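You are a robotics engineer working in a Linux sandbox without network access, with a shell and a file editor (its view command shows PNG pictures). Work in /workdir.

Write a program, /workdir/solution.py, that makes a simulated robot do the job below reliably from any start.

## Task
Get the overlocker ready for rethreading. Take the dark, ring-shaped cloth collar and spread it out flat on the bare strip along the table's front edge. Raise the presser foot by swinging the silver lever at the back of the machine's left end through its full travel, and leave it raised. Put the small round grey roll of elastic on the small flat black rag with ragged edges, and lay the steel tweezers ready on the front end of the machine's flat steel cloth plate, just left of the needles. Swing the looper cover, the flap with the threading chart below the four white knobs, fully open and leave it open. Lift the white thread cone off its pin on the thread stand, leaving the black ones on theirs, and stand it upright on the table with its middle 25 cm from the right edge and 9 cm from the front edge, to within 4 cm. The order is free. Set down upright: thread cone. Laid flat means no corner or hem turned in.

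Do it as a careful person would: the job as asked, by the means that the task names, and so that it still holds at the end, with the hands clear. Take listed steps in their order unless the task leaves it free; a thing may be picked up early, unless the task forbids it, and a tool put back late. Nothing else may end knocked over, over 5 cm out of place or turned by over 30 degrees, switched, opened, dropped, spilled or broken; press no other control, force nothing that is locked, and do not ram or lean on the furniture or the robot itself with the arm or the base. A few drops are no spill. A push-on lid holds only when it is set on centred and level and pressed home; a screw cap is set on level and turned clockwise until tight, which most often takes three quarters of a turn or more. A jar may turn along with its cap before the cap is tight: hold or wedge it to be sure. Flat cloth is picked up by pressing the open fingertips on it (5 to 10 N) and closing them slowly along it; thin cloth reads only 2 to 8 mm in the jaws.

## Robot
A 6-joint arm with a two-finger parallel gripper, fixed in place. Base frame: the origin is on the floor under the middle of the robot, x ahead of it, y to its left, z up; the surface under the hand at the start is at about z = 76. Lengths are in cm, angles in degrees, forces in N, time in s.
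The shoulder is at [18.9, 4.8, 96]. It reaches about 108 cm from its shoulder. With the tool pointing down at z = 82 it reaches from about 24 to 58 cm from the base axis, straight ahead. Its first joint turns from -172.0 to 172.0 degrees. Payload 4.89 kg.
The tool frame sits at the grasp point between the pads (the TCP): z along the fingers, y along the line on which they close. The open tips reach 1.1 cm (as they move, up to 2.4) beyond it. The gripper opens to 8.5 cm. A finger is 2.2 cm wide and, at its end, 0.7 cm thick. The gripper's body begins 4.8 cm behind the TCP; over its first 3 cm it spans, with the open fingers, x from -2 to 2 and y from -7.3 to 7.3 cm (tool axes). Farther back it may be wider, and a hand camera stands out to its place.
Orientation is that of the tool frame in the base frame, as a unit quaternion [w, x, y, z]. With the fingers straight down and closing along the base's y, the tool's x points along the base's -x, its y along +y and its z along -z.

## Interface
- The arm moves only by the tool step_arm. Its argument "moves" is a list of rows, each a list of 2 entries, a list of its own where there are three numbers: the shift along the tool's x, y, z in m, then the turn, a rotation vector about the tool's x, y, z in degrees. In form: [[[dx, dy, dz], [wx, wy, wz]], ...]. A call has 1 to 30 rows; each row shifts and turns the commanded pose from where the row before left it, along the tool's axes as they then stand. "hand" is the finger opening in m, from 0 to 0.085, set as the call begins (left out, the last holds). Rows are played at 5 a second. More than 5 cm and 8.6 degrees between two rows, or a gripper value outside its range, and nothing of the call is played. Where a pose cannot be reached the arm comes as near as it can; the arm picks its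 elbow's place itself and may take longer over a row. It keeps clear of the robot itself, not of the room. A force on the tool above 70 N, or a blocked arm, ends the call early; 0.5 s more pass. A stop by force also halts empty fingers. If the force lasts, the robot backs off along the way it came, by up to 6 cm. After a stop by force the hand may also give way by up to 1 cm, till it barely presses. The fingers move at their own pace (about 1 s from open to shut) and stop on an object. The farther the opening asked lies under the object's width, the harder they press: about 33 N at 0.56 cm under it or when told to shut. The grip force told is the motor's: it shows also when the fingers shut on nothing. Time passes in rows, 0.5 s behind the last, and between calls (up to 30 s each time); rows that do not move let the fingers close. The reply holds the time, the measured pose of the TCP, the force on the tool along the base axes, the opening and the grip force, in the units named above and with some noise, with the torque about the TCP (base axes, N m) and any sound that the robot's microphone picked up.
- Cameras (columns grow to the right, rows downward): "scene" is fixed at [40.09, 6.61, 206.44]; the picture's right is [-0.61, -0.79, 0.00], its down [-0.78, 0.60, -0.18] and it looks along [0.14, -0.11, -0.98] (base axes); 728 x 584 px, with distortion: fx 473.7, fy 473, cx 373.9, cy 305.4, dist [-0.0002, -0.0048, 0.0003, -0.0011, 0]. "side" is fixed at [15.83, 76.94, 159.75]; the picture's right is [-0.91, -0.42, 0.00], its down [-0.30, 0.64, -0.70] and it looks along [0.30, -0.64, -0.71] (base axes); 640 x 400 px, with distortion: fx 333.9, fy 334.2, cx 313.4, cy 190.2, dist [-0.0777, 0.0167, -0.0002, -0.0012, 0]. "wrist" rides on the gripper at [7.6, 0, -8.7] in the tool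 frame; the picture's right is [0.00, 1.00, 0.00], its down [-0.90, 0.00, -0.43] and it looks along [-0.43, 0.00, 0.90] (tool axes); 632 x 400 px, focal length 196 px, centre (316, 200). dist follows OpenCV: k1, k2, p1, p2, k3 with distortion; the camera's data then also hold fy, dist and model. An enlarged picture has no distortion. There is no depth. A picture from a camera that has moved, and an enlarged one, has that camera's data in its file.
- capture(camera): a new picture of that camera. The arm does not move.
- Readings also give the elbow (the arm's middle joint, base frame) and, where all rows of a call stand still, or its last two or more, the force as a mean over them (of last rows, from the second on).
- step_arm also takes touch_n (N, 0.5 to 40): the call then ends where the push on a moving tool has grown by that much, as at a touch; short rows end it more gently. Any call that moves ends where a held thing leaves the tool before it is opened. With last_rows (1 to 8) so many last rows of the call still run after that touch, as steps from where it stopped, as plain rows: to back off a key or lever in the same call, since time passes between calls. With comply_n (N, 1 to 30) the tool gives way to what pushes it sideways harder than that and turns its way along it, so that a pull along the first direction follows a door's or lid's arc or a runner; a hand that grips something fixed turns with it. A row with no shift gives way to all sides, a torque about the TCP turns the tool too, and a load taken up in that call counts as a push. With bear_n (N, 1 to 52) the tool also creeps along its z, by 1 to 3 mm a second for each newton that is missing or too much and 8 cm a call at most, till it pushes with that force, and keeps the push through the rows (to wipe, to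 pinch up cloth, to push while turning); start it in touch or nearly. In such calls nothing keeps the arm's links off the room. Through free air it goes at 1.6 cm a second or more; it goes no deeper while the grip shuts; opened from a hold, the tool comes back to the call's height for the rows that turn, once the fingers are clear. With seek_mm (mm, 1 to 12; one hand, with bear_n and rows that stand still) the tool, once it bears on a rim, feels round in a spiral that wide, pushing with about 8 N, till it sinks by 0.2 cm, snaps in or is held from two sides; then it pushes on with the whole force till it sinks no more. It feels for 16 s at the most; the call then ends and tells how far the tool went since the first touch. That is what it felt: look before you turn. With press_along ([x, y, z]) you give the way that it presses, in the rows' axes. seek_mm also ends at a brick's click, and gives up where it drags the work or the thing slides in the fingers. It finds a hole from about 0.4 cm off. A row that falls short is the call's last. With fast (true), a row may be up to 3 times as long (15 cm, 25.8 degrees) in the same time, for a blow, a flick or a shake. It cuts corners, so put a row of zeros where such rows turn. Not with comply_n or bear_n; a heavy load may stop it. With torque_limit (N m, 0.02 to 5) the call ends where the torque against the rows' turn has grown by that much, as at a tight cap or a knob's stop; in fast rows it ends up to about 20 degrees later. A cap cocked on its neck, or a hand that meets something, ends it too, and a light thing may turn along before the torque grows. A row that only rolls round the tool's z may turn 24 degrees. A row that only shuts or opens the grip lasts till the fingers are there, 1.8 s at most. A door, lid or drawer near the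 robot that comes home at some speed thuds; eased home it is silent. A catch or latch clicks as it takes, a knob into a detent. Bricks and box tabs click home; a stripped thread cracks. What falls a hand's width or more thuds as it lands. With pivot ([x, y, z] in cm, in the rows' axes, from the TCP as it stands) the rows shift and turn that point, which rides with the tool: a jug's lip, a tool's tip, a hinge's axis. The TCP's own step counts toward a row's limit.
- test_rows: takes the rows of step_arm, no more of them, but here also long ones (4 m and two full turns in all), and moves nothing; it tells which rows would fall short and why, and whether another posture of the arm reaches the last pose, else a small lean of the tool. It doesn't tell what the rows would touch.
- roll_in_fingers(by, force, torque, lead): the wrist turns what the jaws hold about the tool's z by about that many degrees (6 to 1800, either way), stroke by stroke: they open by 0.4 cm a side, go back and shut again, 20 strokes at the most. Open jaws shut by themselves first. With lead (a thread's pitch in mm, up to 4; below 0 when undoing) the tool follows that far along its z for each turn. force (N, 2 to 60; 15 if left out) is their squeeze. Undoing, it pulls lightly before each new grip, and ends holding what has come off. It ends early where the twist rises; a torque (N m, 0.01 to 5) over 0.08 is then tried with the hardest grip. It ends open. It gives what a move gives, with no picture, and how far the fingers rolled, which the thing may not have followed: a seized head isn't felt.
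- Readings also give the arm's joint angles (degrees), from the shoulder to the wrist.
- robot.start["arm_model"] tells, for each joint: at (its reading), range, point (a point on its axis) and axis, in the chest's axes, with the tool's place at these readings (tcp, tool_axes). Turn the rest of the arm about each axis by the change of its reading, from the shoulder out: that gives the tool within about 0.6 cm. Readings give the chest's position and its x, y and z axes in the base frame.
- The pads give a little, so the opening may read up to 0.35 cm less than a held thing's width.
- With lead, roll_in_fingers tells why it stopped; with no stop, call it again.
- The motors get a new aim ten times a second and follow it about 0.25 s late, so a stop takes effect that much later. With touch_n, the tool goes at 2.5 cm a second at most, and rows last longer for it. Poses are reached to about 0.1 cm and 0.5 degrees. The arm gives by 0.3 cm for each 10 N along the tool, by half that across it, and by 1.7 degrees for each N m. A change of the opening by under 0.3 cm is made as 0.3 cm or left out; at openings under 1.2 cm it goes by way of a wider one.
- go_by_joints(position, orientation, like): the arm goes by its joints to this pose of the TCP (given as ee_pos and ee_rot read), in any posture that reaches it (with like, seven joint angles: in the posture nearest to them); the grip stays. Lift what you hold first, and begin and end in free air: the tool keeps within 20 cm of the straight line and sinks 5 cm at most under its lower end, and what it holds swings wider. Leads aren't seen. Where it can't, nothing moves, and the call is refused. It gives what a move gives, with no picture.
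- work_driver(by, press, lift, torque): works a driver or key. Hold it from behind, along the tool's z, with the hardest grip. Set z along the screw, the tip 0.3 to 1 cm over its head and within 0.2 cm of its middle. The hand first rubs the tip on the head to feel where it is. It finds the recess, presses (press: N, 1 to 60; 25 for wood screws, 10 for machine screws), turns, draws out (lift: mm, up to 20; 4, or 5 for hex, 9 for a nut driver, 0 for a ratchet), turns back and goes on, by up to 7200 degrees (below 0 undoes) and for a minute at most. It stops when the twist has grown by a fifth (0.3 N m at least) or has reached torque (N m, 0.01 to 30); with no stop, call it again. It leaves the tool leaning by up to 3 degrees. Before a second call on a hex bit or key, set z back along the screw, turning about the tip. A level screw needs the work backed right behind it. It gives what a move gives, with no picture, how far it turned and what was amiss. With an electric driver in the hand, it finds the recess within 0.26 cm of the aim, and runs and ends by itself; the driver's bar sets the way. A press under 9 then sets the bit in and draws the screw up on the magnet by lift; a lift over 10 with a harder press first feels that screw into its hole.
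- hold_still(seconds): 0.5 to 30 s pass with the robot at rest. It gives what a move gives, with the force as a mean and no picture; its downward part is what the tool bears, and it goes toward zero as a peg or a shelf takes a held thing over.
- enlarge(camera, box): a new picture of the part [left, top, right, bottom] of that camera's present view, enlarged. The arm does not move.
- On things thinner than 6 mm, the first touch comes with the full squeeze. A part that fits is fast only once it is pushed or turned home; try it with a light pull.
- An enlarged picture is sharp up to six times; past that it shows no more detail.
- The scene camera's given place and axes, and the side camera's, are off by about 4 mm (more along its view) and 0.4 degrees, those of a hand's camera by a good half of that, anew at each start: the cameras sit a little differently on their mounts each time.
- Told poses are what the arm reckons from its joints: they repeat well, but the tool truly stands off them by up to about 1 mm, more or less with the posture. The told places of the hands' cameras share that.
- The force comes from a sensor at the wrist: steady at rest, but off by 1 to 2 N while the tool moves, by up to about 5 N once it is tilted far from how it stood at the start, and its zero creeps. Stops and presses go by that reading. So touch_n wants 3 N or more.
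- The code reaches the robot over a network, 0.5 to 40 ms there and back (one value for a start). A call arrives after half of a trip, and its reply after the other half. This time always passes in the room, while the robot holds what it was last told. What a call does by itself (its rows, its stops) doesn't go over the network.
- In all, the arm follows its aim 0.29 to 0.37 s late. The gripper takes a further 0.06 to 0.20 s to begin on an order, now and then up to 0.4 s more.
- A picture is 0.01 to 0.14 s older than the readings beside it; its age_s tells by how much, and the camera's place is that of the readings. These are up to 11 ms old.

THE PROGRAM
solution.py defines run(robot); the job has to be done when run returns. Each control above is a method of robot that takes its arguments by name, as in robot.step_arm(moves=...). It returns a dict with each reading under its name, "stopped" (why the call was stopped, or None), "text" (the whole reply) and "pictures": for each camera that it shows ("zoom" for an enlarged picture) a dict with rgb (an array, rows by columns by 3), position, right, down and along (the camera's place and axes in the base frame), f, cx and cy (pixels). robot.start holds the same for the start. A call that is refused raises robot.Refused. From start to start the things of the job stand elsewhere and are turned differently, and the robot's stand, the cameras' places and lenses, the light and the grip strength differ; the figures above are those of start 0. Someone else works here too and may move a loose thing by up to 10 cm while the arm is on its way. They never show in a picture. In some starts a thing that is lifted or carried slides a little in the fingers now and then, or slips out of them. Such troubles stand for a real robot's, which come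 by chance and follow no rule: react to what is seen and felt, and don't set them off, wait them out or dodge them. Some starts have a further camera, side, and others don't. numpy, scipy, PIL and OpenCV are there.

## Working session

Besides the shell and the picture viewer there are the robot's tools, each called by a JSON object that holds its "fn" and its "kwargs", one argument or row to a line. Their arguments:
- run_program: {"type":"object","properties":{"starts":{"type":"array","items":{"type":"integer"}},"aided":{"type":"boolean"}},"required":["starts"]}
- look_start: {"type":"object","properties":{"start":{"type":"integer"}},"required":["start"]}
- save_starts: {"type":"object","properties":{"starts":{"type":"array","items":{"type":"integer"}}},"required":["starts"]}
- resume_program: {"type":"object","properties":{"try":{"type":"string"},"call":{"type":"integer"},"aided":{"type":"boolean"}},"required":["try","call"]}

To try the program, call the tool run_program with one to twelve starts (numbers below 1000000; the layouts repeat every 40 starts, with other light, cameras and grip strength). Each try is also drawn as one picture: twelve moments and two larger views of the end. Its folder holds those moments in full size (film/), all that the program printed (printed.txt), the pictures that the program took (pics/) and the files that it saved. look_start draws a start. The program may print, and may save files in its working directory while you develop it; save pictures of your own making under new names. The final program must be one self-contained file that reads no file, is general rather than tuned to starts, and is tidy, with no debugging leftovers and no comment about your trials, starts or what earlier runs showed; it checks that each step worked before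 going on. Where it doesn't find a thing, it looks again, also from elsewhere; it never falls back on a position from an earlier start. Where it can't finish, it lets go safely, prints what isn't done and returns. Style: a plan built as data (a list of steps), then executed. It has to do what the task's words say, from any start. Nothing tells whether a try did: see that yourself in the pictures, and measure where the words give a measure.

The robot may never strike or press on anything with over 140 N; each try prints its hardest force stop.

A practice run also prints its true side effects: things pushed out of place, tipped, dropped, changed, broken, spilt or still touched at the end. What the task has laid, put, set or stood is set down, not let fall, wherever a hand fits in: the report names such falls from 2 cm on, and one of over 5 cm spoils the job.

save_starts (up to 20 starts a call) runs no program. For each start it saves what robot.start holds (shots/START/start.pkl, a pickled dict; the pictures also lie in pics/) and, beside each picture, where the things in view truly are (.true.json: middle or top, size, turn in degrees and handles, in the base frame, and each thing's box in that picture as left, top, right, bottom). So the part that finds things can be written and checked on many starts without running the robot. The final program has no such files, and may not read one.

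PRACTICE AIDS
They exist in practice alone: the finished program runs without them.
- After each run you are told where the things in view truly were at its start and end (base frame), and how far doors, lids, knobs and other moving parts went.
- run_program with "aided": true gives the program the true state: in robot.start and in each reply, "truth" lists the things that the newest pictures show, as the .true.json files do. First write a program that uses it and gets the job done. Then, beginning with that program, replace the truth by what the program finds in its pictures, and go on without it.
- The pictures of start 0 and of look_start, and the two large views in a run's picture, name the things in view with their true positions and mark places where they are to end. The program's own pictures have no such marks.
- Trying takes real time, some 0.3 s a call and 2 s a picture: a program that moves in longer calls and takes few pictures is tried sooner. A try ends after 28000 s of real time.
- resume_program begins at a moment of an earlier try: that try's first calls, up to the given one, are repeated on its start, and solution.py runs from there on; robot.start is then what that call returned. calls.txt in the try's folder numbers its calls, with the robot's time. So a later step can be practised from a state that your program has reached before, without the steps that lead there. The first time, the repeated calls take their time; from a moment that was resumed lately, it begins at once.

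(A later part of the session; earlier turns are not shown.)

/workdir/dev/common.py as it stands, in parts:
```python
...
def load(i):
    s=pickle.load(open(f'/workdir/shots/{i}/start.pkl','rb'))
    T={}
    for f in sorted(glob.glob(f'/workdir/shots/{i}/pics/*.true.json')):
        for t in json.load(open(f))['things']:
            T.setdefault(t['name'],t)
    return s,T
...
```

```bash
cd /workdir; cat dev/cl.py dev/cl2.py dev/cl3.py dev/e15.py
```

```text
def pinch(A,c,R,op,via=None,bear=6):
    c=np.array(c,float); tilt=np.degrees(np.arccos(min(1,-R[2,2]))); p=c-(0.66*R[:,0] if tilt>5 else 0)-tipz(op)*R[:,2]
    A.mv(*([(via,R)] if via else []),(p+3*UP,R),hand=op/100)
    A.mv((p-1*UP,R),step=0.5,touch_n=4)
    A.hold(3,bear_n=bear,press_along=A.downax())
    A.hold(4,bear_n=bear,press_along=A.downax(),hand=0.0)
    return A.now()[0]
def release(A,op=0.05):
    p,R=A.now()
    A.mv((p-2*UP,R),step=0.4,touch_n=4)
    A.hold(5,bear_n=4,press_along=A.downax(),hand=op)
    p,R=A.now(); A.mv((p+6*UP,R),step=1.5)
def top(A,c,tag='END'):
    A.mv(([c[0]+6,c[1],92],DOWN),hand=0.085); A.wrist([c[0],c[1],76],13,tag)
def own(A,r):
    for t in r['truth']:
        if t['name']=='collar': return np.array([A.m(c) for c in t['own_corners']]),A.m(t['centre']),t
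def top2(A,c,tag):
    A.mv(([c[0]+6,c[1],92],DOWN),hand=0.085); r=wzoom(A,A.b([c[0],c[1],76]),13); C,c,t=own(A,r)
    print(tag,'open',t['lies_open'],'top',t['top_z'],'sides',np.round(np.linalg.norm(C-np.roll(C,-1,0),axis=1),1),'diag',np.round(np.linalg.norm(C[:2]-C[2:],axis=1),1))
    return C,c
def yawR(d):
    """vertical tool, closing axis (tool y) along +-d, the one nearer to DOWN; returns R and the sign of d along tool y"""
    d=unit([d[0],d[1],0]); s=1 if d[1]>=0 else -1
    return frame([0,0,-1],np.cross(s*d,[0,0,-1])),s
def lay(A,s,c,hang,run,op=0.03,shots=True,speed=1):
    """drag toward s*y"""
    R=DOWN; c=np.array([c[0],c[1],0.]); d=np.array([0,s,0.])
    a=c+d*(6.5-run)
    A.mv((a+[0,0,78.5+hang+3],R),step=3); A.hold(3)
    if shots: A.side(a+[0,0,86])
    A.mv((a+[0,0,78.5+hang],R),(c+d*6.5+[0,0,79.3],R),step=speed)
    release(A,op)
RES=0.1
def ortho_m(A,c,cen,half,z):
    g=np.arange(-half,half,RES); X,Y=np.meshgrid(cen[0]+g,cen[1]+g,indexing='ij')
    P=np.c_[X.ravel(),Y.ravel(),np.full(X.size,z)]@A.M.T+A.t-c['position']; d=P@c['along']
    u=(c['cx']+c['f']*(P@c['right'])/d).reshape(X.shape).astype(np.float32); v=(c['cy']+c['f']*(P@c['down'])/d).reshape(X.shape).astype(np.float32)
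    return cv2.remap(np.ascontiguousarray(c['rgb']),u,v,cv2.INTER_LINEAR,borderMode=cv2.BORDER_REPLICATE)
def see(A,cen):
    for k in range(2):
        A.mv(([cen[0]+6.5,cen[1],96],DOWN),hand=0.085); r=wzoom(A,A.b([cen[0],cen[1],76]),13.5); c=r['pictures']['zoom']
        im=ortho_m(A,c,cen,12.5,76.4); g=im.astype(float).mean(2); m=(g<0.42*np.percentile(g,70)).astype(np.uint8)
        n,lab,st,ce=cv2.connectedComponentsWithStats(m); i=1+np.argmax(st[1:,4]); m=(lab==i).astype(np.uint8)
        mid=np.array(cen[:2])-12.5+ce[i][::-1]*RES
        if not(m[0].any() or m[-1].any() or m[:,0].any() or m[:,-1].any()): break
        if k==0: cen=mid
    C,_,t=own(A,r); d=np.r_[np.linalg.norm(C-np.roll(C,-1,0),axis=1),np.linalg.norm(C[:2]-C[2:],axis=1)]
    err=np.max(np.array([11.5,11.2,15.4,9.1,15,17.8])-d)
    return dict(im=im,m=m,o=np.array(cen[:2])-12.5,mid=mid,C=C,err=err,open=t['lies_open'],top=t['top_z'],area=m.sum()*RES**2)
def outline(S):
    from scipy.ndimage import gaussian_filter1d as gf
    c=max(cv2.findContours(S['m'],cv2.RETR_EXTERNAL,cv2.CHAIN_APPROX_NONE)[0],key=len)[:,0,::-1]*RES+S['o']
    s=gf(c,12,axis=0,mode='wrap'); t=np.roll(s,-3,0)-np.roll(s,3,0); n=np.c_[t[:,1],-t[:,0]]; n/=np.linalg.norm(n,axis=1)[:,None]
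    if np.mean(np.sum(n*(c-c.mean(0)),1))<0: n=-n
    return c,n
def shake(A,kind):
    Z=[0,0,0]
    if kind=='v': rows=[[[0,0,-.07],Z],[Z,Z],[[0,0,.07],Z],[Z,Z]]*3
    if kind=='y': rows=[[[0,.03,0],Z],[[0,-.06,0],Z],[[0,.03,0],Z]]*5
    A.last=A.r.step_arm(moves=rows,fast=True); A.hold(5)
def lay2(A,s,c,hang,k,op,extra=0,shk=None,shots=False,step=2):
    R=DOWN; c=np.array([c[0],c[1],0.]); d=np.array([0,s,0.]); e=c+d*6.5
    a=e-d*(hang*k+extra)
    A.mv((a+[0,0,78.5+hang+3],R),step=3)
    if shk:
        if shots: A.hold(3); A.side(a+[0,0,87])
        shake(A,shk)
    else: A.hold(3)
    if shots: A.side(a+[0,0,87])
    A.mv((a+[0,0,78.5+hang],R),(e-d*extra+[0,0,80],R),(e+[0,0,79.4],R),step=step)
    p,R=A.now(); A.mv((p-2*UP,R),step=0.4,touch_n=4)
    A.hold(3,bear_n=4,press_along=A.downax(),hand=op/100)
    A.mv((A.now()[0]+4*UP,R),step=2)
def pinch2(A,q,n,op):
    R,s=yawR(n); p=np.array([q[0],q[1],76.2+tipz(op)])
    A.mv((p+1.8*UP,R),hand=op/100); A.mv((p-1*UP,R),step=0.5,touch_n=4)
    A.hold(2,bear_n=6,press_along=A.downax()); L=A.hold(3,bear_n=6,press_along=A.downax(),hand=0.0)
    return A.now()[0],R,s,L['opening']
def rec(log,act,S):
    log.append((act,S)); pickle.dump(log,open('log.pkl','wb'))
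    open('log.txt','a').write('%d %s -> err %.1f open %.2f top %.1f area %.0f\n'%(len(log)-1,act,S['err'],S['open'],S['top'],S['area']))
def lay3(A,s,c,hang=16,k=1.3,op=2.4,yaw=0,roll=0,shots=(0.5,0.85),step=2,side=0):
    R=Rz(np.radians(yaw))@DOWN; c=np.array([c[0],c[1],0.]); d=np.array([0,s,0.]); e=c+d*6.5+[0,0,79.6]
    a=c+d*(6.5-hang*k)+[0,0,78.5+hang]
    A.mv((a+3*UP,R),step=3); A.hold(2)
    if shots: A.side(a-8*UP)
    A.mv((a,R))
    for f in shots:
        A.mv((a+(e-a)*f,R),step=step); A.side((a+(e-a)*f)*[1,1,0]+[0,-5*s,79])
    A.mv((e,R),step=step)
    p,R=A.now(); A.mv((p-2*UP,R),step=0.4,touch_n=4)
    A.hold(3,bear_n=4,press_along=A.downax(),hand=op/100)
    A.mv((A.now()[0]+4*UP,R),step=2)
def see2(A,cen,via=()):
    for k in range(3):
        A.mv(*via,([cen[0]+6.5,cen[1],96],DOWN),step=4.9,turn=8.5); via=(); r=wzoom(A,A.b([cen[0],cen[1],76]),13.5); c=r['pictures']['zoom']
        im=ortho_m(A,c,cen,12.5,76.4); g=im.astype(float).mean(2); m=(g<0.45*np.percentile(g,70)).astype(np.uint8)
        m[:max(0,int((22.6-cen[0]+12.5)/RES))]=0
        n,lab,st,ce=cv2.connectedComponentsWithStats(m); i=1+np.argmax(st[1:,4]); m=(lab==i).astype(np.uint8)
        mid=np.array(cen[:2])-12.5+ce[i][::-1]*RES
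        if not(m[0].any() or m[-1].any() or m[:,0].any() or m[:,-1].any()): break
        if k<2: cen=mid
    C,_,t=own(A,r); d=np.r_[np.linalg.norm(C-np.roll(C,-1,0),axis=1),np.linalg.norm(C[:2]-C[2:],axis=1)]
    err=np.max(np.array([11.5,11.2,15.4,9.1,15,17.8])-d)
    return dict(im=im,m=m,o=np.array(cen[:2])-12.5,mid=mid,C=C,d=d,err=err,open=t['lies_open'],top=t['top_z'],area=m.sum()*RES**2,t=A.last['clock'])
def rec2(act,S):
    with open('log2.pkl','ab') as f: pickle.dump((act,S),f)
    open('log.txt','a').write('%s -> err %.1f open %.2f top %.1f area %.0f t %.0f\n'%(act,S['err'],S['open'],S['top'],S['area'],S['t']))
def pinch3(A,q,n,op,bear=6):
    R,s=yawR(n); p=np.array([q[0],q[1],76.2+tipz(op)])
    A.mv((p+4*UP,R),(p+0.8*UP,R),hand=op/100,step=4.9,turn=8.5); A.mv((p-1*UP,R),step=0.5,touch_n=4)
    A.hold(2,bear_n=bear); L=A.hold(3,bear_n=bear,hand=0.0)
    return A.now()[0],R,s,L['opening']
def lay4(A,pre,s,c,op,hang=16,k=1.3,sweep=0,step=2,back=0):
    c=np.array([c[0],c[1],0.]); d=np.array([0,s,0.]); l=np.array([1.,0,0])
    e=c+d*(6.5+back)+[0,0,79.6]; a=e-d*hang*k+[0,0,hang-1.1]; off=-l*sweep/2
    A.mv(*pre,(a+off+3*UP,DOWN),(a+off,DOWN),step=4,turn=8.5)
    way=[]
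    for f in np.linspace(0,1,9)[1:]:
        w=np.clip((f-0.5)*2,0,1); way.append((a+(e-a)*f+off+l*sweep*w,Rz(-s*w*np.arctan(sweep/14))@DOWN))
    if back: way.append((way[-1][0]-d*back,way[-1][1]))
    A.mv(*way,step=step)
    p,R=A.now(); A.mv((p-2*UP,R),step=0.5,touch_n=4)
    A.hold(2,bear_n=4,hand=op/100)
    return [(A.now()[0]+4*UP,R)]
def note(*a): open('log.txt','a').write(' '.join(str(x) for x in a)+'\n')
def tag(A,name,r):
    A.tags.append((name,r['pictures'].get('zoom'),r.get('truth'),{k:A.last[k] for k in ('ee_pos','ee_rot','opening')})); pickle.dump((A.M,A.t,A.tags),open('tags.pkl','wb')); return r
def look(A,name,target,az,el,dist,half,via=(),**kw):
    R=lean(az,80-el); a,e=np.radians([az,el]); d=np.array([np.cos(a)*np.cos(e),np.sin(a)*np.cos(e),-np.sin(e)])
    A.mv(*via,(np.array(target)-d*dist-R@CAM,R),step=4.9,turn=8.5,**kw); return tag(A,name,wzoom(A,A.b(target),half))
def thing(A,r,name):
    return [t for t in r['truth'] if t['name']==name][0]
def down(az): return frame([0,0,-1],[np.cos(np.radians(az)),np.sin(np.radians(az)),0])
def run(robot):
    A=X(robot); A.quiet=True; A.tags=[]; A.tr=lambda *a:None; T={t['name']:t for t in robot.start['truth']}; j1=A.m([6,0,0]); F=dict(step=4.9,turn=8.5)
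    p,R=A.now(); A.mv(([min(p[0],45),p[1],p[2]],R),([39,10,104],DOWN),([39,10,90],DOWN),**F); tag(A,'fingers',robot.enlarge(camera='wrist',box=[216,180,416,306]))
    look(A,'plate',[63,-5,82.5],0,50,20,6,[([42,0,100],DOWN)])
    look(A,'front2',[66,-24,90],-35,32,27,9); look(A,'front',[66,-24,90],0,32,26,9)
    look(A,'cone1',[78.2,-57.4,99],-45,15,33,10); look(A,'cone2',[78.2,-57.4,99],-15,15,33,10)
    A.mv(([52,-45,104],DOWN),([54,-47,94],DOWN),**F); tag(A,'rag',wzoom(A,A.b([60,-47,76]),9))
    A.mv(([52,-27,98],DOWN),**F); r=tag(A,'top',wzoom(A,A.b([50,-28,76]),14))
    # roll
    c=A.m(thing(A,r,'elastic roll')['centre']); tw=thing(A,r,'tweezers'); tc=A.m(tw['centre']); ta=tw['yaw']-np.degrees(np.arctan2(A.M[1,0],A.M[0,0]))
    A.mv(([c[0]+3,c[1],86],DOWN),hand=0.06,**F); tag(A,'roll',wzoom(A,A.b(c),5))
    u=np.array([np.cos(np.radians(ta)),np.sin(np.radians(ta)),0]); R=yawR(u)[0]; p=np.array([c[0],c[1],78.55])
    A.mv((p+3*UP,R),**F); A.mv((p,R),step=0.5,touch_n=4); A.hold(3,hand=0.0); note('roll',A.last['opening'])
    A.mv((p+3*UP,R),([50,-40,82],R),([60.3,-47.2,81],R),step=3); A.mv(([60.3,-47.2,77.5],R),step=0.4,touch_n=3)
    A.hold(2,hand=0.055); A.mv(([60.3,-47.2,84],R),([55,-47,90],DOWN),**F); tag(A,'rag2',wzoom(A,A.b([60,-47,76]),9))
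    # collar
    c=[37,22 if j1[1]<5 else 33]
    A.mv(([46,-30,98],DOWN),**F); R=lean(0,30); p=pinch(A,[62.4,-6.3,82.6],R,2.4,[50,-8,98]); g=A.last['opening']
    A.mv((p+[-1,1,5],R),(p+[-5,3,13],R),step=1.5); tag(A,'hang',robot.enlarge(camera='wrist',box=[116,20,516,273]))
    up=lay4(A,[],-1,c,2.4,sweep=6.5); S=see2(A,c,up); rec2(dict(grip=g),S)
    # tweezers
    A.mv(([46,-10,96],DOWN),([tc[0]-1,tc[1],88],DOWN),**F); tag(A,'tweezers',wzoom(A,A.b(tc),8))
    off=3.6 if tc[0]>56.5 else 0
    u=u*np.sign(u[1]); gp=tc+u*off; az=np.degrees(np.arctan2(u[1],u[0])); s=1 if u[0]<0.2 else -1; R=frame([0,0,-1],s*u); p=np.array([gp[0],gp[1],78.55])
    A.mv((p+6*UP,R),(p+1.5*UP,R),hand=0.02,**F); A.mv((p,R),step=0.4,touch_n=4); A.hold(3,hand=0.0); note('tweezers',A.last['opening'],A.now()[0],ta)
    A.mv((p+3*UP,R),step=1.5); tag(A,'held',robot.enlarge(camera='wrist',box=[116,70,516,323]))
    v=np.array([.5,.866,0]); R2=frame(lean(-30,25)[:,2],s*v if off else -v); g=np.array([65.7,-6.8,82.5+0.45])+v*off-2.4*R2[:,2]
    A.mv(([48,-18,88],R),([52,-6,89],R2),(g+2*UP,R2),**F); A.mv((g-0.8*UP,R2),step=0.3,touch_n=3); note('place',A.now()[0]-g)
    A.mv((A.now()[0]+0.15*UP,R2)); A.hold(2,hand=0.018); A.mv((A.now()[0]-R2[:,2]*3+UP,R2),step=1.5); r=look(A,'plate2',[65,-6,82.5],0,50,20,7,[([54,-2,95],R2)]); note(thing(A,r,'tweezers'))
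    # lever
    R=lean(-90,10); A.mv(([60,8,104],R),([83,2,104],R),hand=0.0,**F)
    def pad(a,r=6.2,h=0.5):
        a=np.radians(a); return np.array([83.1,-9+r*np.cos(a)+h*np.sin(a),95-r*np.sin(a)+h*np.cos(a)])-2.4*R[:,2]
    A.mv((pad(-15),R),step=2); L=A.mv(*[(pad(a),R) for a in range(-10,56,5)],step=0.5,touch_n=12); note('lever',A.now()[0],L['force'],L['stopped'])
    A.mv((A.now()[0]+[0,2,2],R),([83,2,104],R),step=2); A.mv(([60,8,104],R),([48,-10,100],DOWN),**F)
    # cover
    R=lean(0,58)
    def cov(a,u,n):
        a=np.radians(a); return np.array([66.4+n*np.cos(a)-u*np.sin(a),-26.8,77.7+u*np.cos(a)+n*np.sin(a)])
    tab=lambda a,n: cov(a,11.45,n)+1.1*R[:,0]-2.3*R[:,2]
    A.mv((tab(0,-7),R),(tab(0,-1.2),R),hand=0.05,**F);A.mv((tab(0,1),R),step=0.3,touch_n=4); n=(A.now()[0]-tab(0,0))[0]-0.2
    A.mv((tab(0,n),R)); A.hold(3,hand=0.02); note('tab',n,A.last['opening'])
    A.mv(*[(tab(a,n-0.5*a/40),R) for a in range(3,34,3)],step=0.7); note(A.last['opening'],A.last['force'])
    A.hold(2,hand=0.05); A.mv((A.now()[0]+[-3,0,4],R),step=2)
    R=lean(0,40); rim=lambda a,deep: cov(a,11.7,2.4)-1.1*R[:,0]+(deep-2.4)*R[:,2]
    A.mv((rim(27,-2),R),hand=0.0); A.mv((rim(27,1.3),R),step=0.5,touch_n=5)
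    L=A.mv(*[(rim(a,1.3),R) for a in range(30,92,3)],step=0.7,touch_n=12); note('cover',A.now()[0],L['force'],L['stopped'])
    A.mv((A.now()[0]+[0.5,0,1.5],R),(A.now()[0]+[-4,0,9],R),step=2); look(A,'front3',[64,-24,84],0,32,28,10)
    # cone
    G=np.array([78.2,-57.4,100]); far=np.hypot(*(G-j1)[:2])>102; az,t=(-32,73) if far else (-25,55); R=lean(az,t); z=R[:,2]; box=[158,0,474,200+60]
    A.mv(([50,-40,106],lean(az,55)),(G-z*9,R),hand=0.08,**F); A.mv((G-z*0.3,R),step=1,touch_n=5); A.hold(5,hand=0.03); note('cone',A.now()[0],A.last['opening']); G=A.now()[0]
    A.mv((G+[0,0,15.8],R),step=1.5,touch_n=8); note('lift',A.now()[0]-G,A.last['force'],A.last['stopped']); R2=lean(-55,t)
    A.mv((G+[-2,-1.5,15.8],R),(G+[-4,-2.5,12],R),(G+[-7,-2.5,8],lean(az-8,t)),(G+[-11,-1.5,7],R2),step=1.5); A.hold(2); note('slack',A.last['force'],A.last['moment']); tag(A,'cone3',robot.enlarge(camera='wrist',box=box))
    for k in range(1,9):
        A.mv((G+[-11,-1.5,7]-np.array([.62,.68,.38])*k,R2),step=0.5); A.hold(2); note(k,A.last['force'],A.last['moment'],A.last['opening'])
    r=tag(A,'cone4',robot.enlarge(camera='wrist',box=box)); note([x for x in r['truth'] if 'part-used' in x['name']])
    g=np.array([31,-45,84.]); az=np.interp(np.hypot(*(g-j1)[:2]),[29,43,55,70],[50,30,0,-20]); R3=lean(az,t); g=g-0.3*R3[:,2]
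    A.mv(([52,-58,92],lean((az-55)/2,t)),([42,-52,87],R3),(g+2*UP,R3),step=3); r=tag(A,'cone5',robot.enlarge(camera='wrist',box=box)); note([x for x in r['truth'] if 'part-used' in x['name']])
    A.mv((g-1.5*UP,R3),step=0.4,touch_n=3); note('down',A.now()[0]-g,A.last['force'],A.last['moment']); A.hold(4,hand=0.075); h=unit(R3[:,2]*[1,1,0]); p=A.now()[0]
    A.mv((p-h*5+UP*2,R3),(p-h*6+UP*10,R3),step=2); r=tag(A,'cone6',wzoom(A,A.b([31,-45,82]),10)); note([x for x in r['truth'] if 'part-used' in x['name']])
    note(robot.test_rows(moves=[[[0,0,-0.1],[0,0,0]],[[0,0,1.5],[0,0,0]]])); note(robot.test_rows(moves=[[[0,0,-0.02],[0,0,0]]]))
```

```bash
cd /workdir; cat dev/e16.py; ls runs/022_start9/pics; cat runs/022_start9/log.txt runs/022_start9/printed.txt; cat dev/common.py dev/t_table.py dev/tags.py dev/logs.py dev/mont.py dev/mk.sh
```

```text
def run(robot):
    A=X(robot,9); A.quiet=True; G,R=A.now(); A.hold(2); print(np.round(G,1),A.last['opening'],A.last['force'])
    for dz in (6,9,11,12,13,14,15,16,17):
        A.mv((G+[0,0,dz],R),step=1.5); L=A.hold(2); print(dz,L['force'],L['moment'])
        if dz in (9,13,15,17):
            szoom(robot,'scene',A.b([74,-53,112]),9)
            try: szoom(robot,'side',A.b([74,-53,112]),10)
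            except Exception: pass
            robot.capture(camera='wrist')
102_scene.json
102_scene.png
103_zoom.json
103_zoom.png
104_side.json
104_side.png
105_zoom.json
105_zoom.png
106_wrist.json
106_wrist.png
113_zoom.json
113_zoom.png
114_zoom.json
114_zoom.png
115_wrist.json
115_wrist.png
121_zoom.json
121_zoom.png
122_zoom.json
122_zoom.png
123_wrist.json
123_wrist.png
128_zoom.json
128_zoom.png
129_zoom.json
129_zoom.png
130_wrist.json
130_wrist.png
[ 78.  -57.3 100.2] 3.96 [0.2, -0.7, 1.8]
6 [0.4, 0.2, 0.3] [0.04, 0.09, 0.02]
9 [0.1, -1.2, -0.2] [0.13, 0.01, 0.16]
11 [1.2, 0.0, 0.5] [0.06, 0.18, -0.04]
12 [0.5, -0.7, -0.5] [0.04, 0.09, 0.13]
13 [-0.6, 1.9, -5.0] [-0.47, -0.15, 0.05]
14 [-1.3, 4.0, -12.5] [-1.16, -0.48, 0.04]
15 [-3.5, 6.3, -23.5] [-2.11, -0.97, 0.15]
16 [-2.8, 8.0, -25.3] [-2.11, -0.92, 0.09]
17 [-3.2, 9.6, -30.1] [-2.53, -1.14, -0.01]
import pickle, json, glob, os, numpy as np, cv2
def load(i):
    s=pickle.load(open(f'/workdir/shots/{i}/start.pkl','rb'))
    T={}
    for f in sorted(glob.glob(f'/workdir/shots/{i}/pics/*.true.json')):
        for t in json.load(open(f))['things']:
            T.setdefault(t['name'],t)
    return s,T
def table_pose(T):
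    """(yaw, t): base = Rz(yaw) @ model + t ; model = start-0 base coords"""
    t=T['sewing table front']; a=np.radians(t['yaw']+90)
    R=Rz(a); return a, np.array(t['top'])-R@np.array([35.5,-9,76.])
def Rz(a):
    c,s=np.cos(a),np.sin(a); return np.array([[c,-s,0],[s,c,0],[0,0,1.]])
def to_model(T,p):
    a,t=table_pose(T); return (np.asarray(p,float)-t)@Rz(a)
def cam(f):
    c=json.load(open(f[:-4]+'.json'))
    for k in ('position','right','down','along'): c[k]=np.array(c[k])
    c['rgb']=cv2.imread(f)[:,:,::-1].copy(); return c
def ray(c,u,v):
    x=(u-c['cx'])/c['f']; y=(v-c['cy'])/c.get('fy',c['f'])
    if 'dist' in c:
        x,y=cv2.undistortPoints(np.array([[[x,y]]],float),np.eye(3),np.array(c['dist'],float))[0,0]
    d=c['right']*x+c['down']*y+c['along']; return d/np.linalg.norm(d)
def proj(c,P):
    P=np.atleast_2d(np.asarray(P,float))-c['position']; z=P@c['along']; x=P@c['right']/z; y=P@c['down']/z
    if 'dist' in c:
        k1,k2,p1,p2,k3=c['dist']; r=x*x+y*y; g=1+k1*r+k2*r*r+k3*r**3
        x,y=x*g+2*p1*x*y+p2*(r+2*x*x), y*g+p1*(r+2*y*y)+2*p2*x*y
    return np.c_[c['cx']+c['f']*x,c['cy']+c.get('fy',c['f'])*y]
def tri(rays):
    A=np.zeros((3,3));b=np.zeros(3)
    for o,d in rays:
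        M=np.eye(3)-np.outer(d,d);A+=M;b+=M@o
    p=np.linalg.solve(A,b)
    return p,[round(float(np.linalg.norm(np.cross(p-o,d))),2) for o,d in rays]
def ortho(c,x0,x1,y0,y1,z,res,M=np.eye(3),t=np.zeros(3),grid=0):
    """top view, +x up, +y left"""
    xs=np.arange(x1,x0,-res); ys=np.arange(y1,y0,-res)
    X,Y=np.meshgrid(xs,ys,indexing='ij'); P=np.c_[X.ravel(),Y.ravel(),np.full(X.size,z)]@M.T+t
    uv=proj(c,P).reshape(*X.shape,2).astype(np.float32)
    im=cv2.remap(np.ascontiguousarray(c['rgb'][:,:,::-1]),uv[...,0],uv[...,1],cv2.INTER_LINEAR)
    if grid:
        for x in np.arange(np.ceil(x0/grid)*grid,x1,grid):
            r=int(round((x1-x)/res)); im[min(r,len(im)-1),::4]=(0,0,255); cv2.putText(im,'%g'%x,(0,r),0,0.4,(0,0,255))
        for y in np.arange(np.ceil(y0/grid)*grid,y1,grid):
            r=int(round((y1-y)/res)); im[::4,min(r,im.shape[1]-1)]=(0,0,255); cv2.putText(im,'%g'%y,(r,12),0,0.4,(0,0,255))
    return im
from common import *
import time
from scipy.ndimage import gaussian_filter1d
def project(c,P):
    d=np.asarray(P,float)-c['position']; z=np.maximum(d@c['along'],1e-3); x=d@c['right']/z; y=d@c['down']/z
    if 'dist' in c:
        k1,k2,p1,p2,k3=c['dist']; r=x*x+y*y; g=1+k1*r+k2*r*r+k3*r**3
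        x,y=x*g+2*p1*x*y+p2*(r+2*x*x), y*g+p1*(r+2*y*y)+2*p2*x*y
    return np.stack([c['cx']+c['f']*x,c['cy']+c.get('fy',c['f'])*y],-1)
def find_table(pic,z=76):
    res=0.25
    X,Y=np.meshgrid(np.arange(-50,110,res),np.arange(-130,110,res),indexing='ij')
    uv=project(pic,np.dstack([X,Y,np.full(X.shape,z)])).astype(np.float32)
    im=cv2.remap(pic['rgb'].astype(np.float32),uv,None,cv2.INTER_LINEAR,borderValue=(np.nan,)*3)
    g=cv2.GaussianBlur(np.log(im.min(2)+8),(0,0),1.2)
    gx,gy=[np.nan_to_num(v)/res for v in np.gradient(g)]
    mag=np.hypot(gx,gy); on=mag>0.15
    pts=np.c_[X[on],Y[on]]; ang=np.arctan2(gy[on],gx[on]); w=np.minimum(mag[on],0.5)
    def profile(a,keep=True):
        s=(np.cos(ang-a)>0.97)&keep
        h=np.histogram(pts[s]@[np.cos(a),np.sin(a)],np.arange(-130,130,0.1),weights=w[s])[0]
        return gaussian_filter1d(h,3)*res*res/0.1/0.5
    at=np.arange(-130,130,0.1)[:-1]+0.05
    near=(at>8)&(at<45)
    def best(angles): return max(((h:=profile(a)*near).max(),a,at[h.argmax()]) for a in angles)
    s,a,front=best(np.radians(np.arange(-80,80,1.0))); s,a,front=best(a+np.radians(np.arange(-1,1,0.05)))
    depth=pts@[np.cos(a),np.sin(a)]-front
    h=profile(a+np.pi/2,(depth>1)&(depth<45))*(at<-10); right=at[h.argmax()]
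    h2=h*(abs(at-right)>2)
    return a,front,right,s,h.max(),h2.max()
if __name__=='__main__':
  for i in range(40):
    s,T=load(i); t0=time.time(); a,f,r,s1,s2,s3=find_table(s['pictures']['scene']); A,t=table_pose(T)
    p=Rz(a)@[f+45,r+55,76]; e=to_model(T,p)-[67,-15,76]; p=Rz(a)@[f,r,76]; e2=to_model(T,p)-[22,-70,76]
    print(i,'yaw %.2f'%np.degrees(a-A),'corner',np.round(e2[:2],1),'machine',np.round(e[:2],1),'%.0f %.0f %.0f'%(s1,s2,s3),end=' | ' if i%2==0 else '\n')
  print(time.time()-t0)
import pickle,cv2,numpy as np
from logs import sheet,dirs
def tags(d):
    M,t,L=pickle.load(open(f'/workdir/runs/{d}/tags.pkl','rb')); return M,t,{n:(p,tr,r) for n,p,tr,r in L}
def show(ds,names,cols,w=500):
    T=[]
    for d in ds:
        G=tags(d)[2]
        for n in names:
            im=G[n][0]['rgb'][:,:,::-1]; s=min(w/im.shape[1],w*400/632/im.shape[0]); im=cv2.resize(im,None,fx=s,fy=s,interpolation=cv2.INTER_AREA); o=np.zeros((int(w*400/632)+1,w,3),np.uint8); o[:im.shape[0],:im.shape[1]]=im[:o.shape[0],:w]
            cv2.putText(o,d[4:]+' '+n,(3,13),0,0.45,(0,0,255),1); T.append(o)
    sheet(T,cols)
import pickle,glob,cv2,numpy as np,sys
def read(d):
    L=[]
    with open(f'/workdir/runs/{d}/log2.pkl','rb') as f:
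        while True:
            try: L.append(pickle.load(f))
            except Exception: return L
def dirs(*ns): return [d.split('/')[-1] for n in ns for d in sorted(glob.glob(f'/workdir/runs/{n}_start*'),key=lambda d:int(d.split('start')[1]))]
def tile(S,nxt=None,txt='',size=200):
    im=(255*(S['im'][:,:,::-1]/255.)**0.5).astype(np.uint8).copy()
    px=lambda p:tuple(int(v) for v in ((np.array(p[:2])-S['o'])/0.1)[::-1])
    for i,c in enumerate(S.get('C',[])): cv2.putText(im,str(i),px(c),0,0.5,(0,255,0),1)
    if nxt and 'q' in nxt: q=np.array(nxt['q']); cv2.arrowedLine(im,px(q),px(q+2*np.array(nxt['n'])),(0,0,255),2,tipLength=0.3); cv2.circle(im,px(q),3,(0,0,255),-1)
    im=cv2.resize(im,(size,size),interpolation=cv2.INTER_AREA); cv2.putText(im,txt,(2,12),0,0.38,(200,0,0),1); return im
def sheet(tiles,cols,out='/workdir/dev/m.png'):
    tiles=list(tiles)
    while len(tiles)%cols: tiles.append(tiles[0]*0)
    cv2.imwrite(out,np.vstack([np.hstack(tiles[k:k+cols]) for k in range(0,len(tiles),cols)]))
def pairs(*ns):
    for d in dirs(*ns):
        try: L=read(d)
        except FileNotFoundError: continue
        for k in range(1,len(L)): yield L[k-1][1],L[k][0],L[k][1],(d,k)
flat=lambda S:S['err']<1.0 and S['area']>122
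import sys, cv2, numpy as np
# mont.py out cols scale [r]file...
out=sys.argv[1]; cols=int(sys.argv[2]); H=int(sys.argv[3])
ims=[]
for f in sys.argv[4:]:
    rot=f.startswith('r:'); f=f[2:] if rot else f
    im=cv2.imread(f)
    if rot: im=im[::-1,::-1].copy()
    s=H/im.shape[0]; im=cv2.resize(im,None,fx=s,fy=s,interpolation=cv2.INTER_CUBIC if s>1 else cv2.INTER_AREA)
    cv2.putText(im,f.split('/')[-1][:-4],(4,14),0,0.45,(0,255,255),1)
    ims.append(im)
W=max(i.shape[1] for i in ims); H=max(i.shape[0] for i in ims)
ims=[cv2.copyMakeBorder(i,0,H-i.shape[0],0,W-i.shape[1],0) for i in ims]
while len(ims)%cols: ims.append(np.zeros_like(ims[0]))
cv2.imwrite(out,np.vstack([np.hstack(ims[k:k+cols]) for k in range(0,len(ims),cols)]))
#!/bin/bash
cat /workdir/dev/lib0.py /workdir/dev/starts_tab.py /workdir/dev/lib1.py "$@" > /workdir/solution.pycat: runs/022_start9/log.txt: No such file or directory
```

```bash
cd /workdir; P=runs/022_start9/pics; python dev/mont.py dev/m.png 4 300 $P/103_zoom.png $P/113_zoom.png $P/121_zoom.png $P/128_zoom.png $P/105_zoom.png $P/114_zoom.png $P/122_zoom.png $P/129_zoom.png r:$P/106_wrist.png r:$P/115_wrist.png r:$P/123_wrist.png r:$P/130_wrist.png
```

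```text
(no output)
```

View /workdir/dev/m.png

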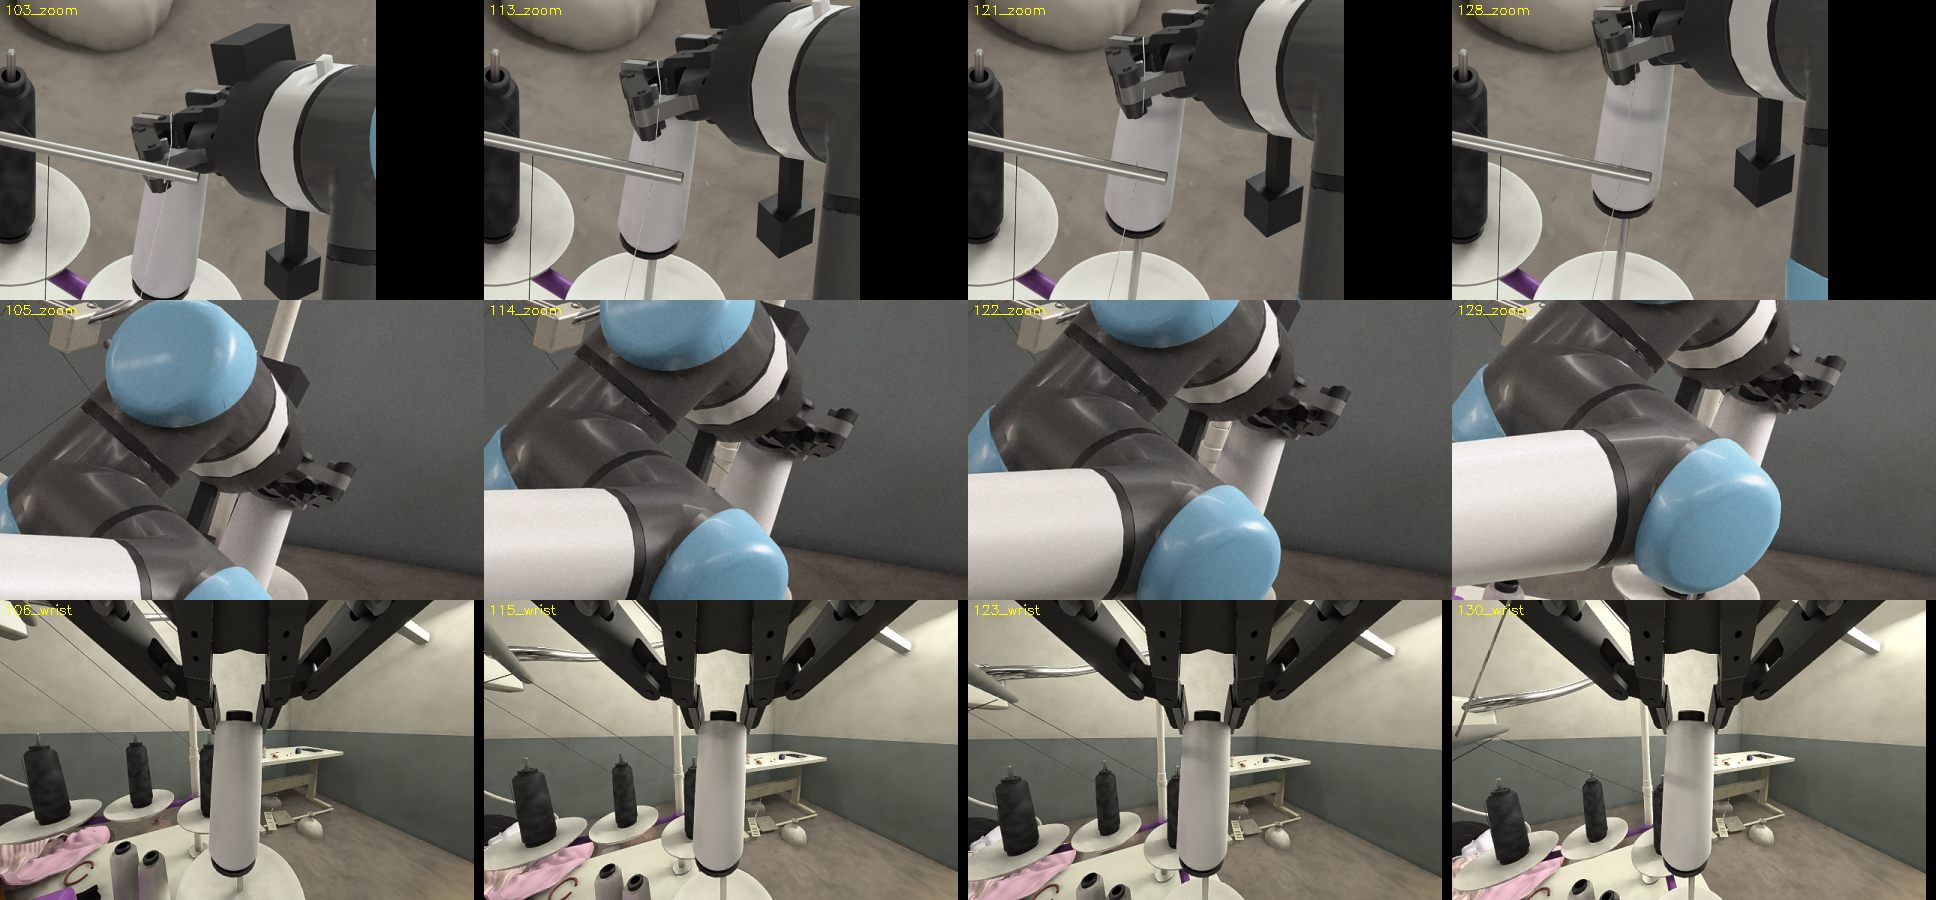

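```bash
cd /workdir/dev; python -c "
from common import *
s,T=load(0)
for k,t in T.items():
    print(k,{a:b for a,b in t.items() if a not in ('name','box')})
" | cut -c1-260
```

```text
collar {'centre': [63.3, -1.9, 80.2], 'corners': [[68.8, 2.4, 76.3], [59.6, 2.1, 78.9], [59.6, -7.6, 80.0], [66.8, -6.6, 82.6]], 'top_z': 82.8, 'own_corners': [[61.8, 0.7, 76.1], [60.1, -6.4, 77.1], [66.8, -6.6, 82.6], [68.8, 2.4, 76.3]], 'lies_open': 0.67}
sewing table front {'top': [35.5, -9.0, 76.0], 'size': [114.0, 25.0], 'yaw': -90.0}
foot lifter lever {'centre': [83.0, -5.2, 95.0], 'handles': [[83.1, -2.8, 95.0]], 'moves': 'turns', 'axis': [-1.0, 0.0, 0.0], 'pivot': [83.0, -9.0, 95.0], 'now': -0.0, 'shut_open': [0.0, 40.0]}
elastic roll {'centre': [51.1, -24.2, 76.6], 'size': [4.0, 4.0, 1.2], 'yaw': 83.0, 'tilt': 0, 'foot_top_z': [76.0, 77.2]}
rag {'centre': [60.2, -47.3, 76.2], 'corners': [[65.9, -54.8, 76.1], [64.4, -40.1, 76.1], [58.2, -38.6, 76.1], [55.3, -53.9, 76.2]], 'top_z': 76.6, 'own_corners': [[58.2, -38.6, 76.1], [55.3, -53.9, 76.2], [65.9, -54.8, 76.1], [64.4, -40.1, 76.1]], 'lies_open'
tweezers {'centre': [42.6, -24.4, 76.4], 'size': [13.7, 0.7, 0.8], 'yaw': -69.0, 'tilt': 0, 'foot_top_z': [76.0, 76.8]}
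cloth plate {'top': [66.0, -7.0, 82.5], 'size': [14.0, 9.0], 'yaw': -90.0}
looper cover {'centre': [66.7, -23.4, 84.5], 'handles': [[65.4, -26.8, 88.9]], 'moves': 'turns', 'axis': [0.0, -1.0, 0.0], 'pivot': [66.4, -23.0, 77.7], 'now': -0.0, 'shut_open': [0.0, 80.0]}
part-used thread cone {'centre': [78.2, -57.4, 98.4], 'size': [4.6, 4.6, 12.8], 'yaw': -30.0, 'tilt': 0, 'foot_top_z': [92.0, 104.8]}
lamp head {'centre': [65.2, -12.2, 108.6], 'moves': 'turns', 'axis': [-0.75, 0.66, 0.0], 'pivot': [69.2, -15.9, 108.5], 'now': 0.0, 'shut_open': [-50.0, 50.0]}
machine thread {'centre': [70.8, -38.5, 106.5], 'corners': [[73.7, -47.6, 114.5], [67.8, -29.3, 98.7], [67.8, -29.3, 98.7], [73.7, -47.6, 114.5]], 'top_z': 114.5}
lower looper tension knob {'centre': [65.8, -29.5, 93.7], 'handles': [[64.9, -29.5, 93.7]], 'moves': 'turns', 'axis': [1.0, 0.0, 0.0], 'pivot': [66.0, -29.5, 93.7], 'now': 0.0, 'shut_open': [-120.0, 120.0]}
upper looper tension knob {'centre': [65.8, -26.3, 93.7], 'handles': [[64.9, -26.3, 93.7]], 'moves': 'turns', 'axis': [1.0, 0.0, 0.0], 'pivot': [66.0, -26.3, 93.7], 'now': 0.0, 'shut_open': [-120.0, 120.0]}
right needle tension knob {'centre': [65.8, -23.1, 93.7], 'handles': [[64.9, -23.1, 93.7]], 'moves': 'turns', 'axis': [1.0, 0.0, 0.0], 'pivot': [66.0, -23.1, 93.7], 'now': 0.0, 'shut_open': [-120.0, 120.0]}
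tweezers arm {'centre': [41.9, -24.4, 76.4], 'moves': 'turns', 'axis': [0.0, 0.0, 1.0], 'pivot': [40.3, -19.2, 76.3], 'now': -0.0, 'shut_open': [0.0, 4.0]}
left needle tension knob {'centre': [65.8, -19.9, 93.7], 'handles': [[64.9, -19.9, 93.7]], 'moves': 'turns', 'axis': [1.0, 0.0, 0.0], 'pivot': [66.0, -19.9, 93.7], 'now': 0.0, 'shut_open': [-120.0, 120.0]}
```

View /workdir/shots/0/pics/000_side.png

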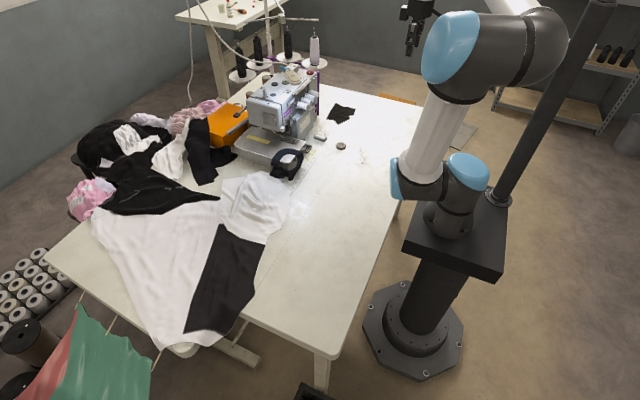

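```bash
cd /workdir; ls shots/0/pics; ls runs/021_start9 runs/021_start9/pics | head -60; cat runs/021_start*/log.txt | cut -c1-200 | grep -E "^(cone|lift|slack)"
```

```text
000_scene.json
000_scene.png
000_scene.true.json
000_side.json
000_side.png
000_side.true.json
000_wrist.json
000_wrist.png
000_wrist.true.json
runs/021_start9:
calls.txt
film
film.png
log.txt
log2.pkl
pics
printed.txt
solution.py
tags.pkl

runs/021_start9/pics:
000_scene.json
000_scene.png
000_side.json
000_side.png
000_wrist.json
000_wrist.png
002_zoom.json
002_zoom.png
005_zoom.json
005_zoom.png
007_zoom.json
007_zoom.png
009_zoom.json
009_zoom.png
012_zoom.json
012_zoom.png
014_zoom.json
014_zoom.png
016_zoom.json
016_zoom.png
019_zoom.json
019_zoom.png
021_zoom.json
021_zoom.png
031_zoom.json
031_zoom.png
041_zoom.json
041_zoom.png
048_zoom.json
048_zoom.png
051_zoom.json
051_zoom.png
057_zoom.json
057_zoom.png
066_zoom.json
066_zoom.png
090_zoom.json
090_zoom.png
099_zoom.json
099_zoom.png
119_zoom.json
119_zoom.png
121_zoom.json
121_zoom.png
126_zoom.json
126_zoom.png
cone [ 78.01 -57.28 100.22] 3.94
lift [ 0.09 -0.07 15.8 ] [1.4, -0.9, 0.1] None
slack [1.4, -1.2, -0.6] [0.13, 0.18, -0.2]
cone [ 77.98 -57.32 100.15] 4.0
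lift [ 0.    0.03 15.85] [0.1, -0.3, -0.2] None
slack [-0.4, -0.3, 0.2] [0.09, -0.01, 0.0]
cone [ 77.98 -57.31 100.12] 4.01
lift [-0.03  0.06 15.79] [-2.1, -1.4, 0.7] None
slack [-1.9, -2.4, -1.1] [0.23, -0.24, 0.3]
cone [ 78.07862556 -57.28993481 100.19      ] 3.96
lift [ 0.0424263  -0.05656862 15.82      ] [3.4, -1.2, -3.2] None
slack [2.4, -0.5, -1.8] [0.06, 0.08, -0.02]
cone [ 78.02 -57.31 100.13] 3.97
lift [-1.000e-02  5.000e-02  1.578e+01] [5.1, -1.5, -2.6] None
slack [5.7, -0.5, -1.3] [0.0, 0.2, -0.62]
cone [ 78.05 -57.28 100.14] 3.96
lift [ 0.07 -0.06 14.35] [0.1, 0.5, -3.9] stopped in row 11: the force on the tool changed by as much as was asked; the commanded pose now lies on the row's line, as far along as the tool got
slack [0.3, -0.8, 0.9] [0.1, 0.06, 0.1]
```

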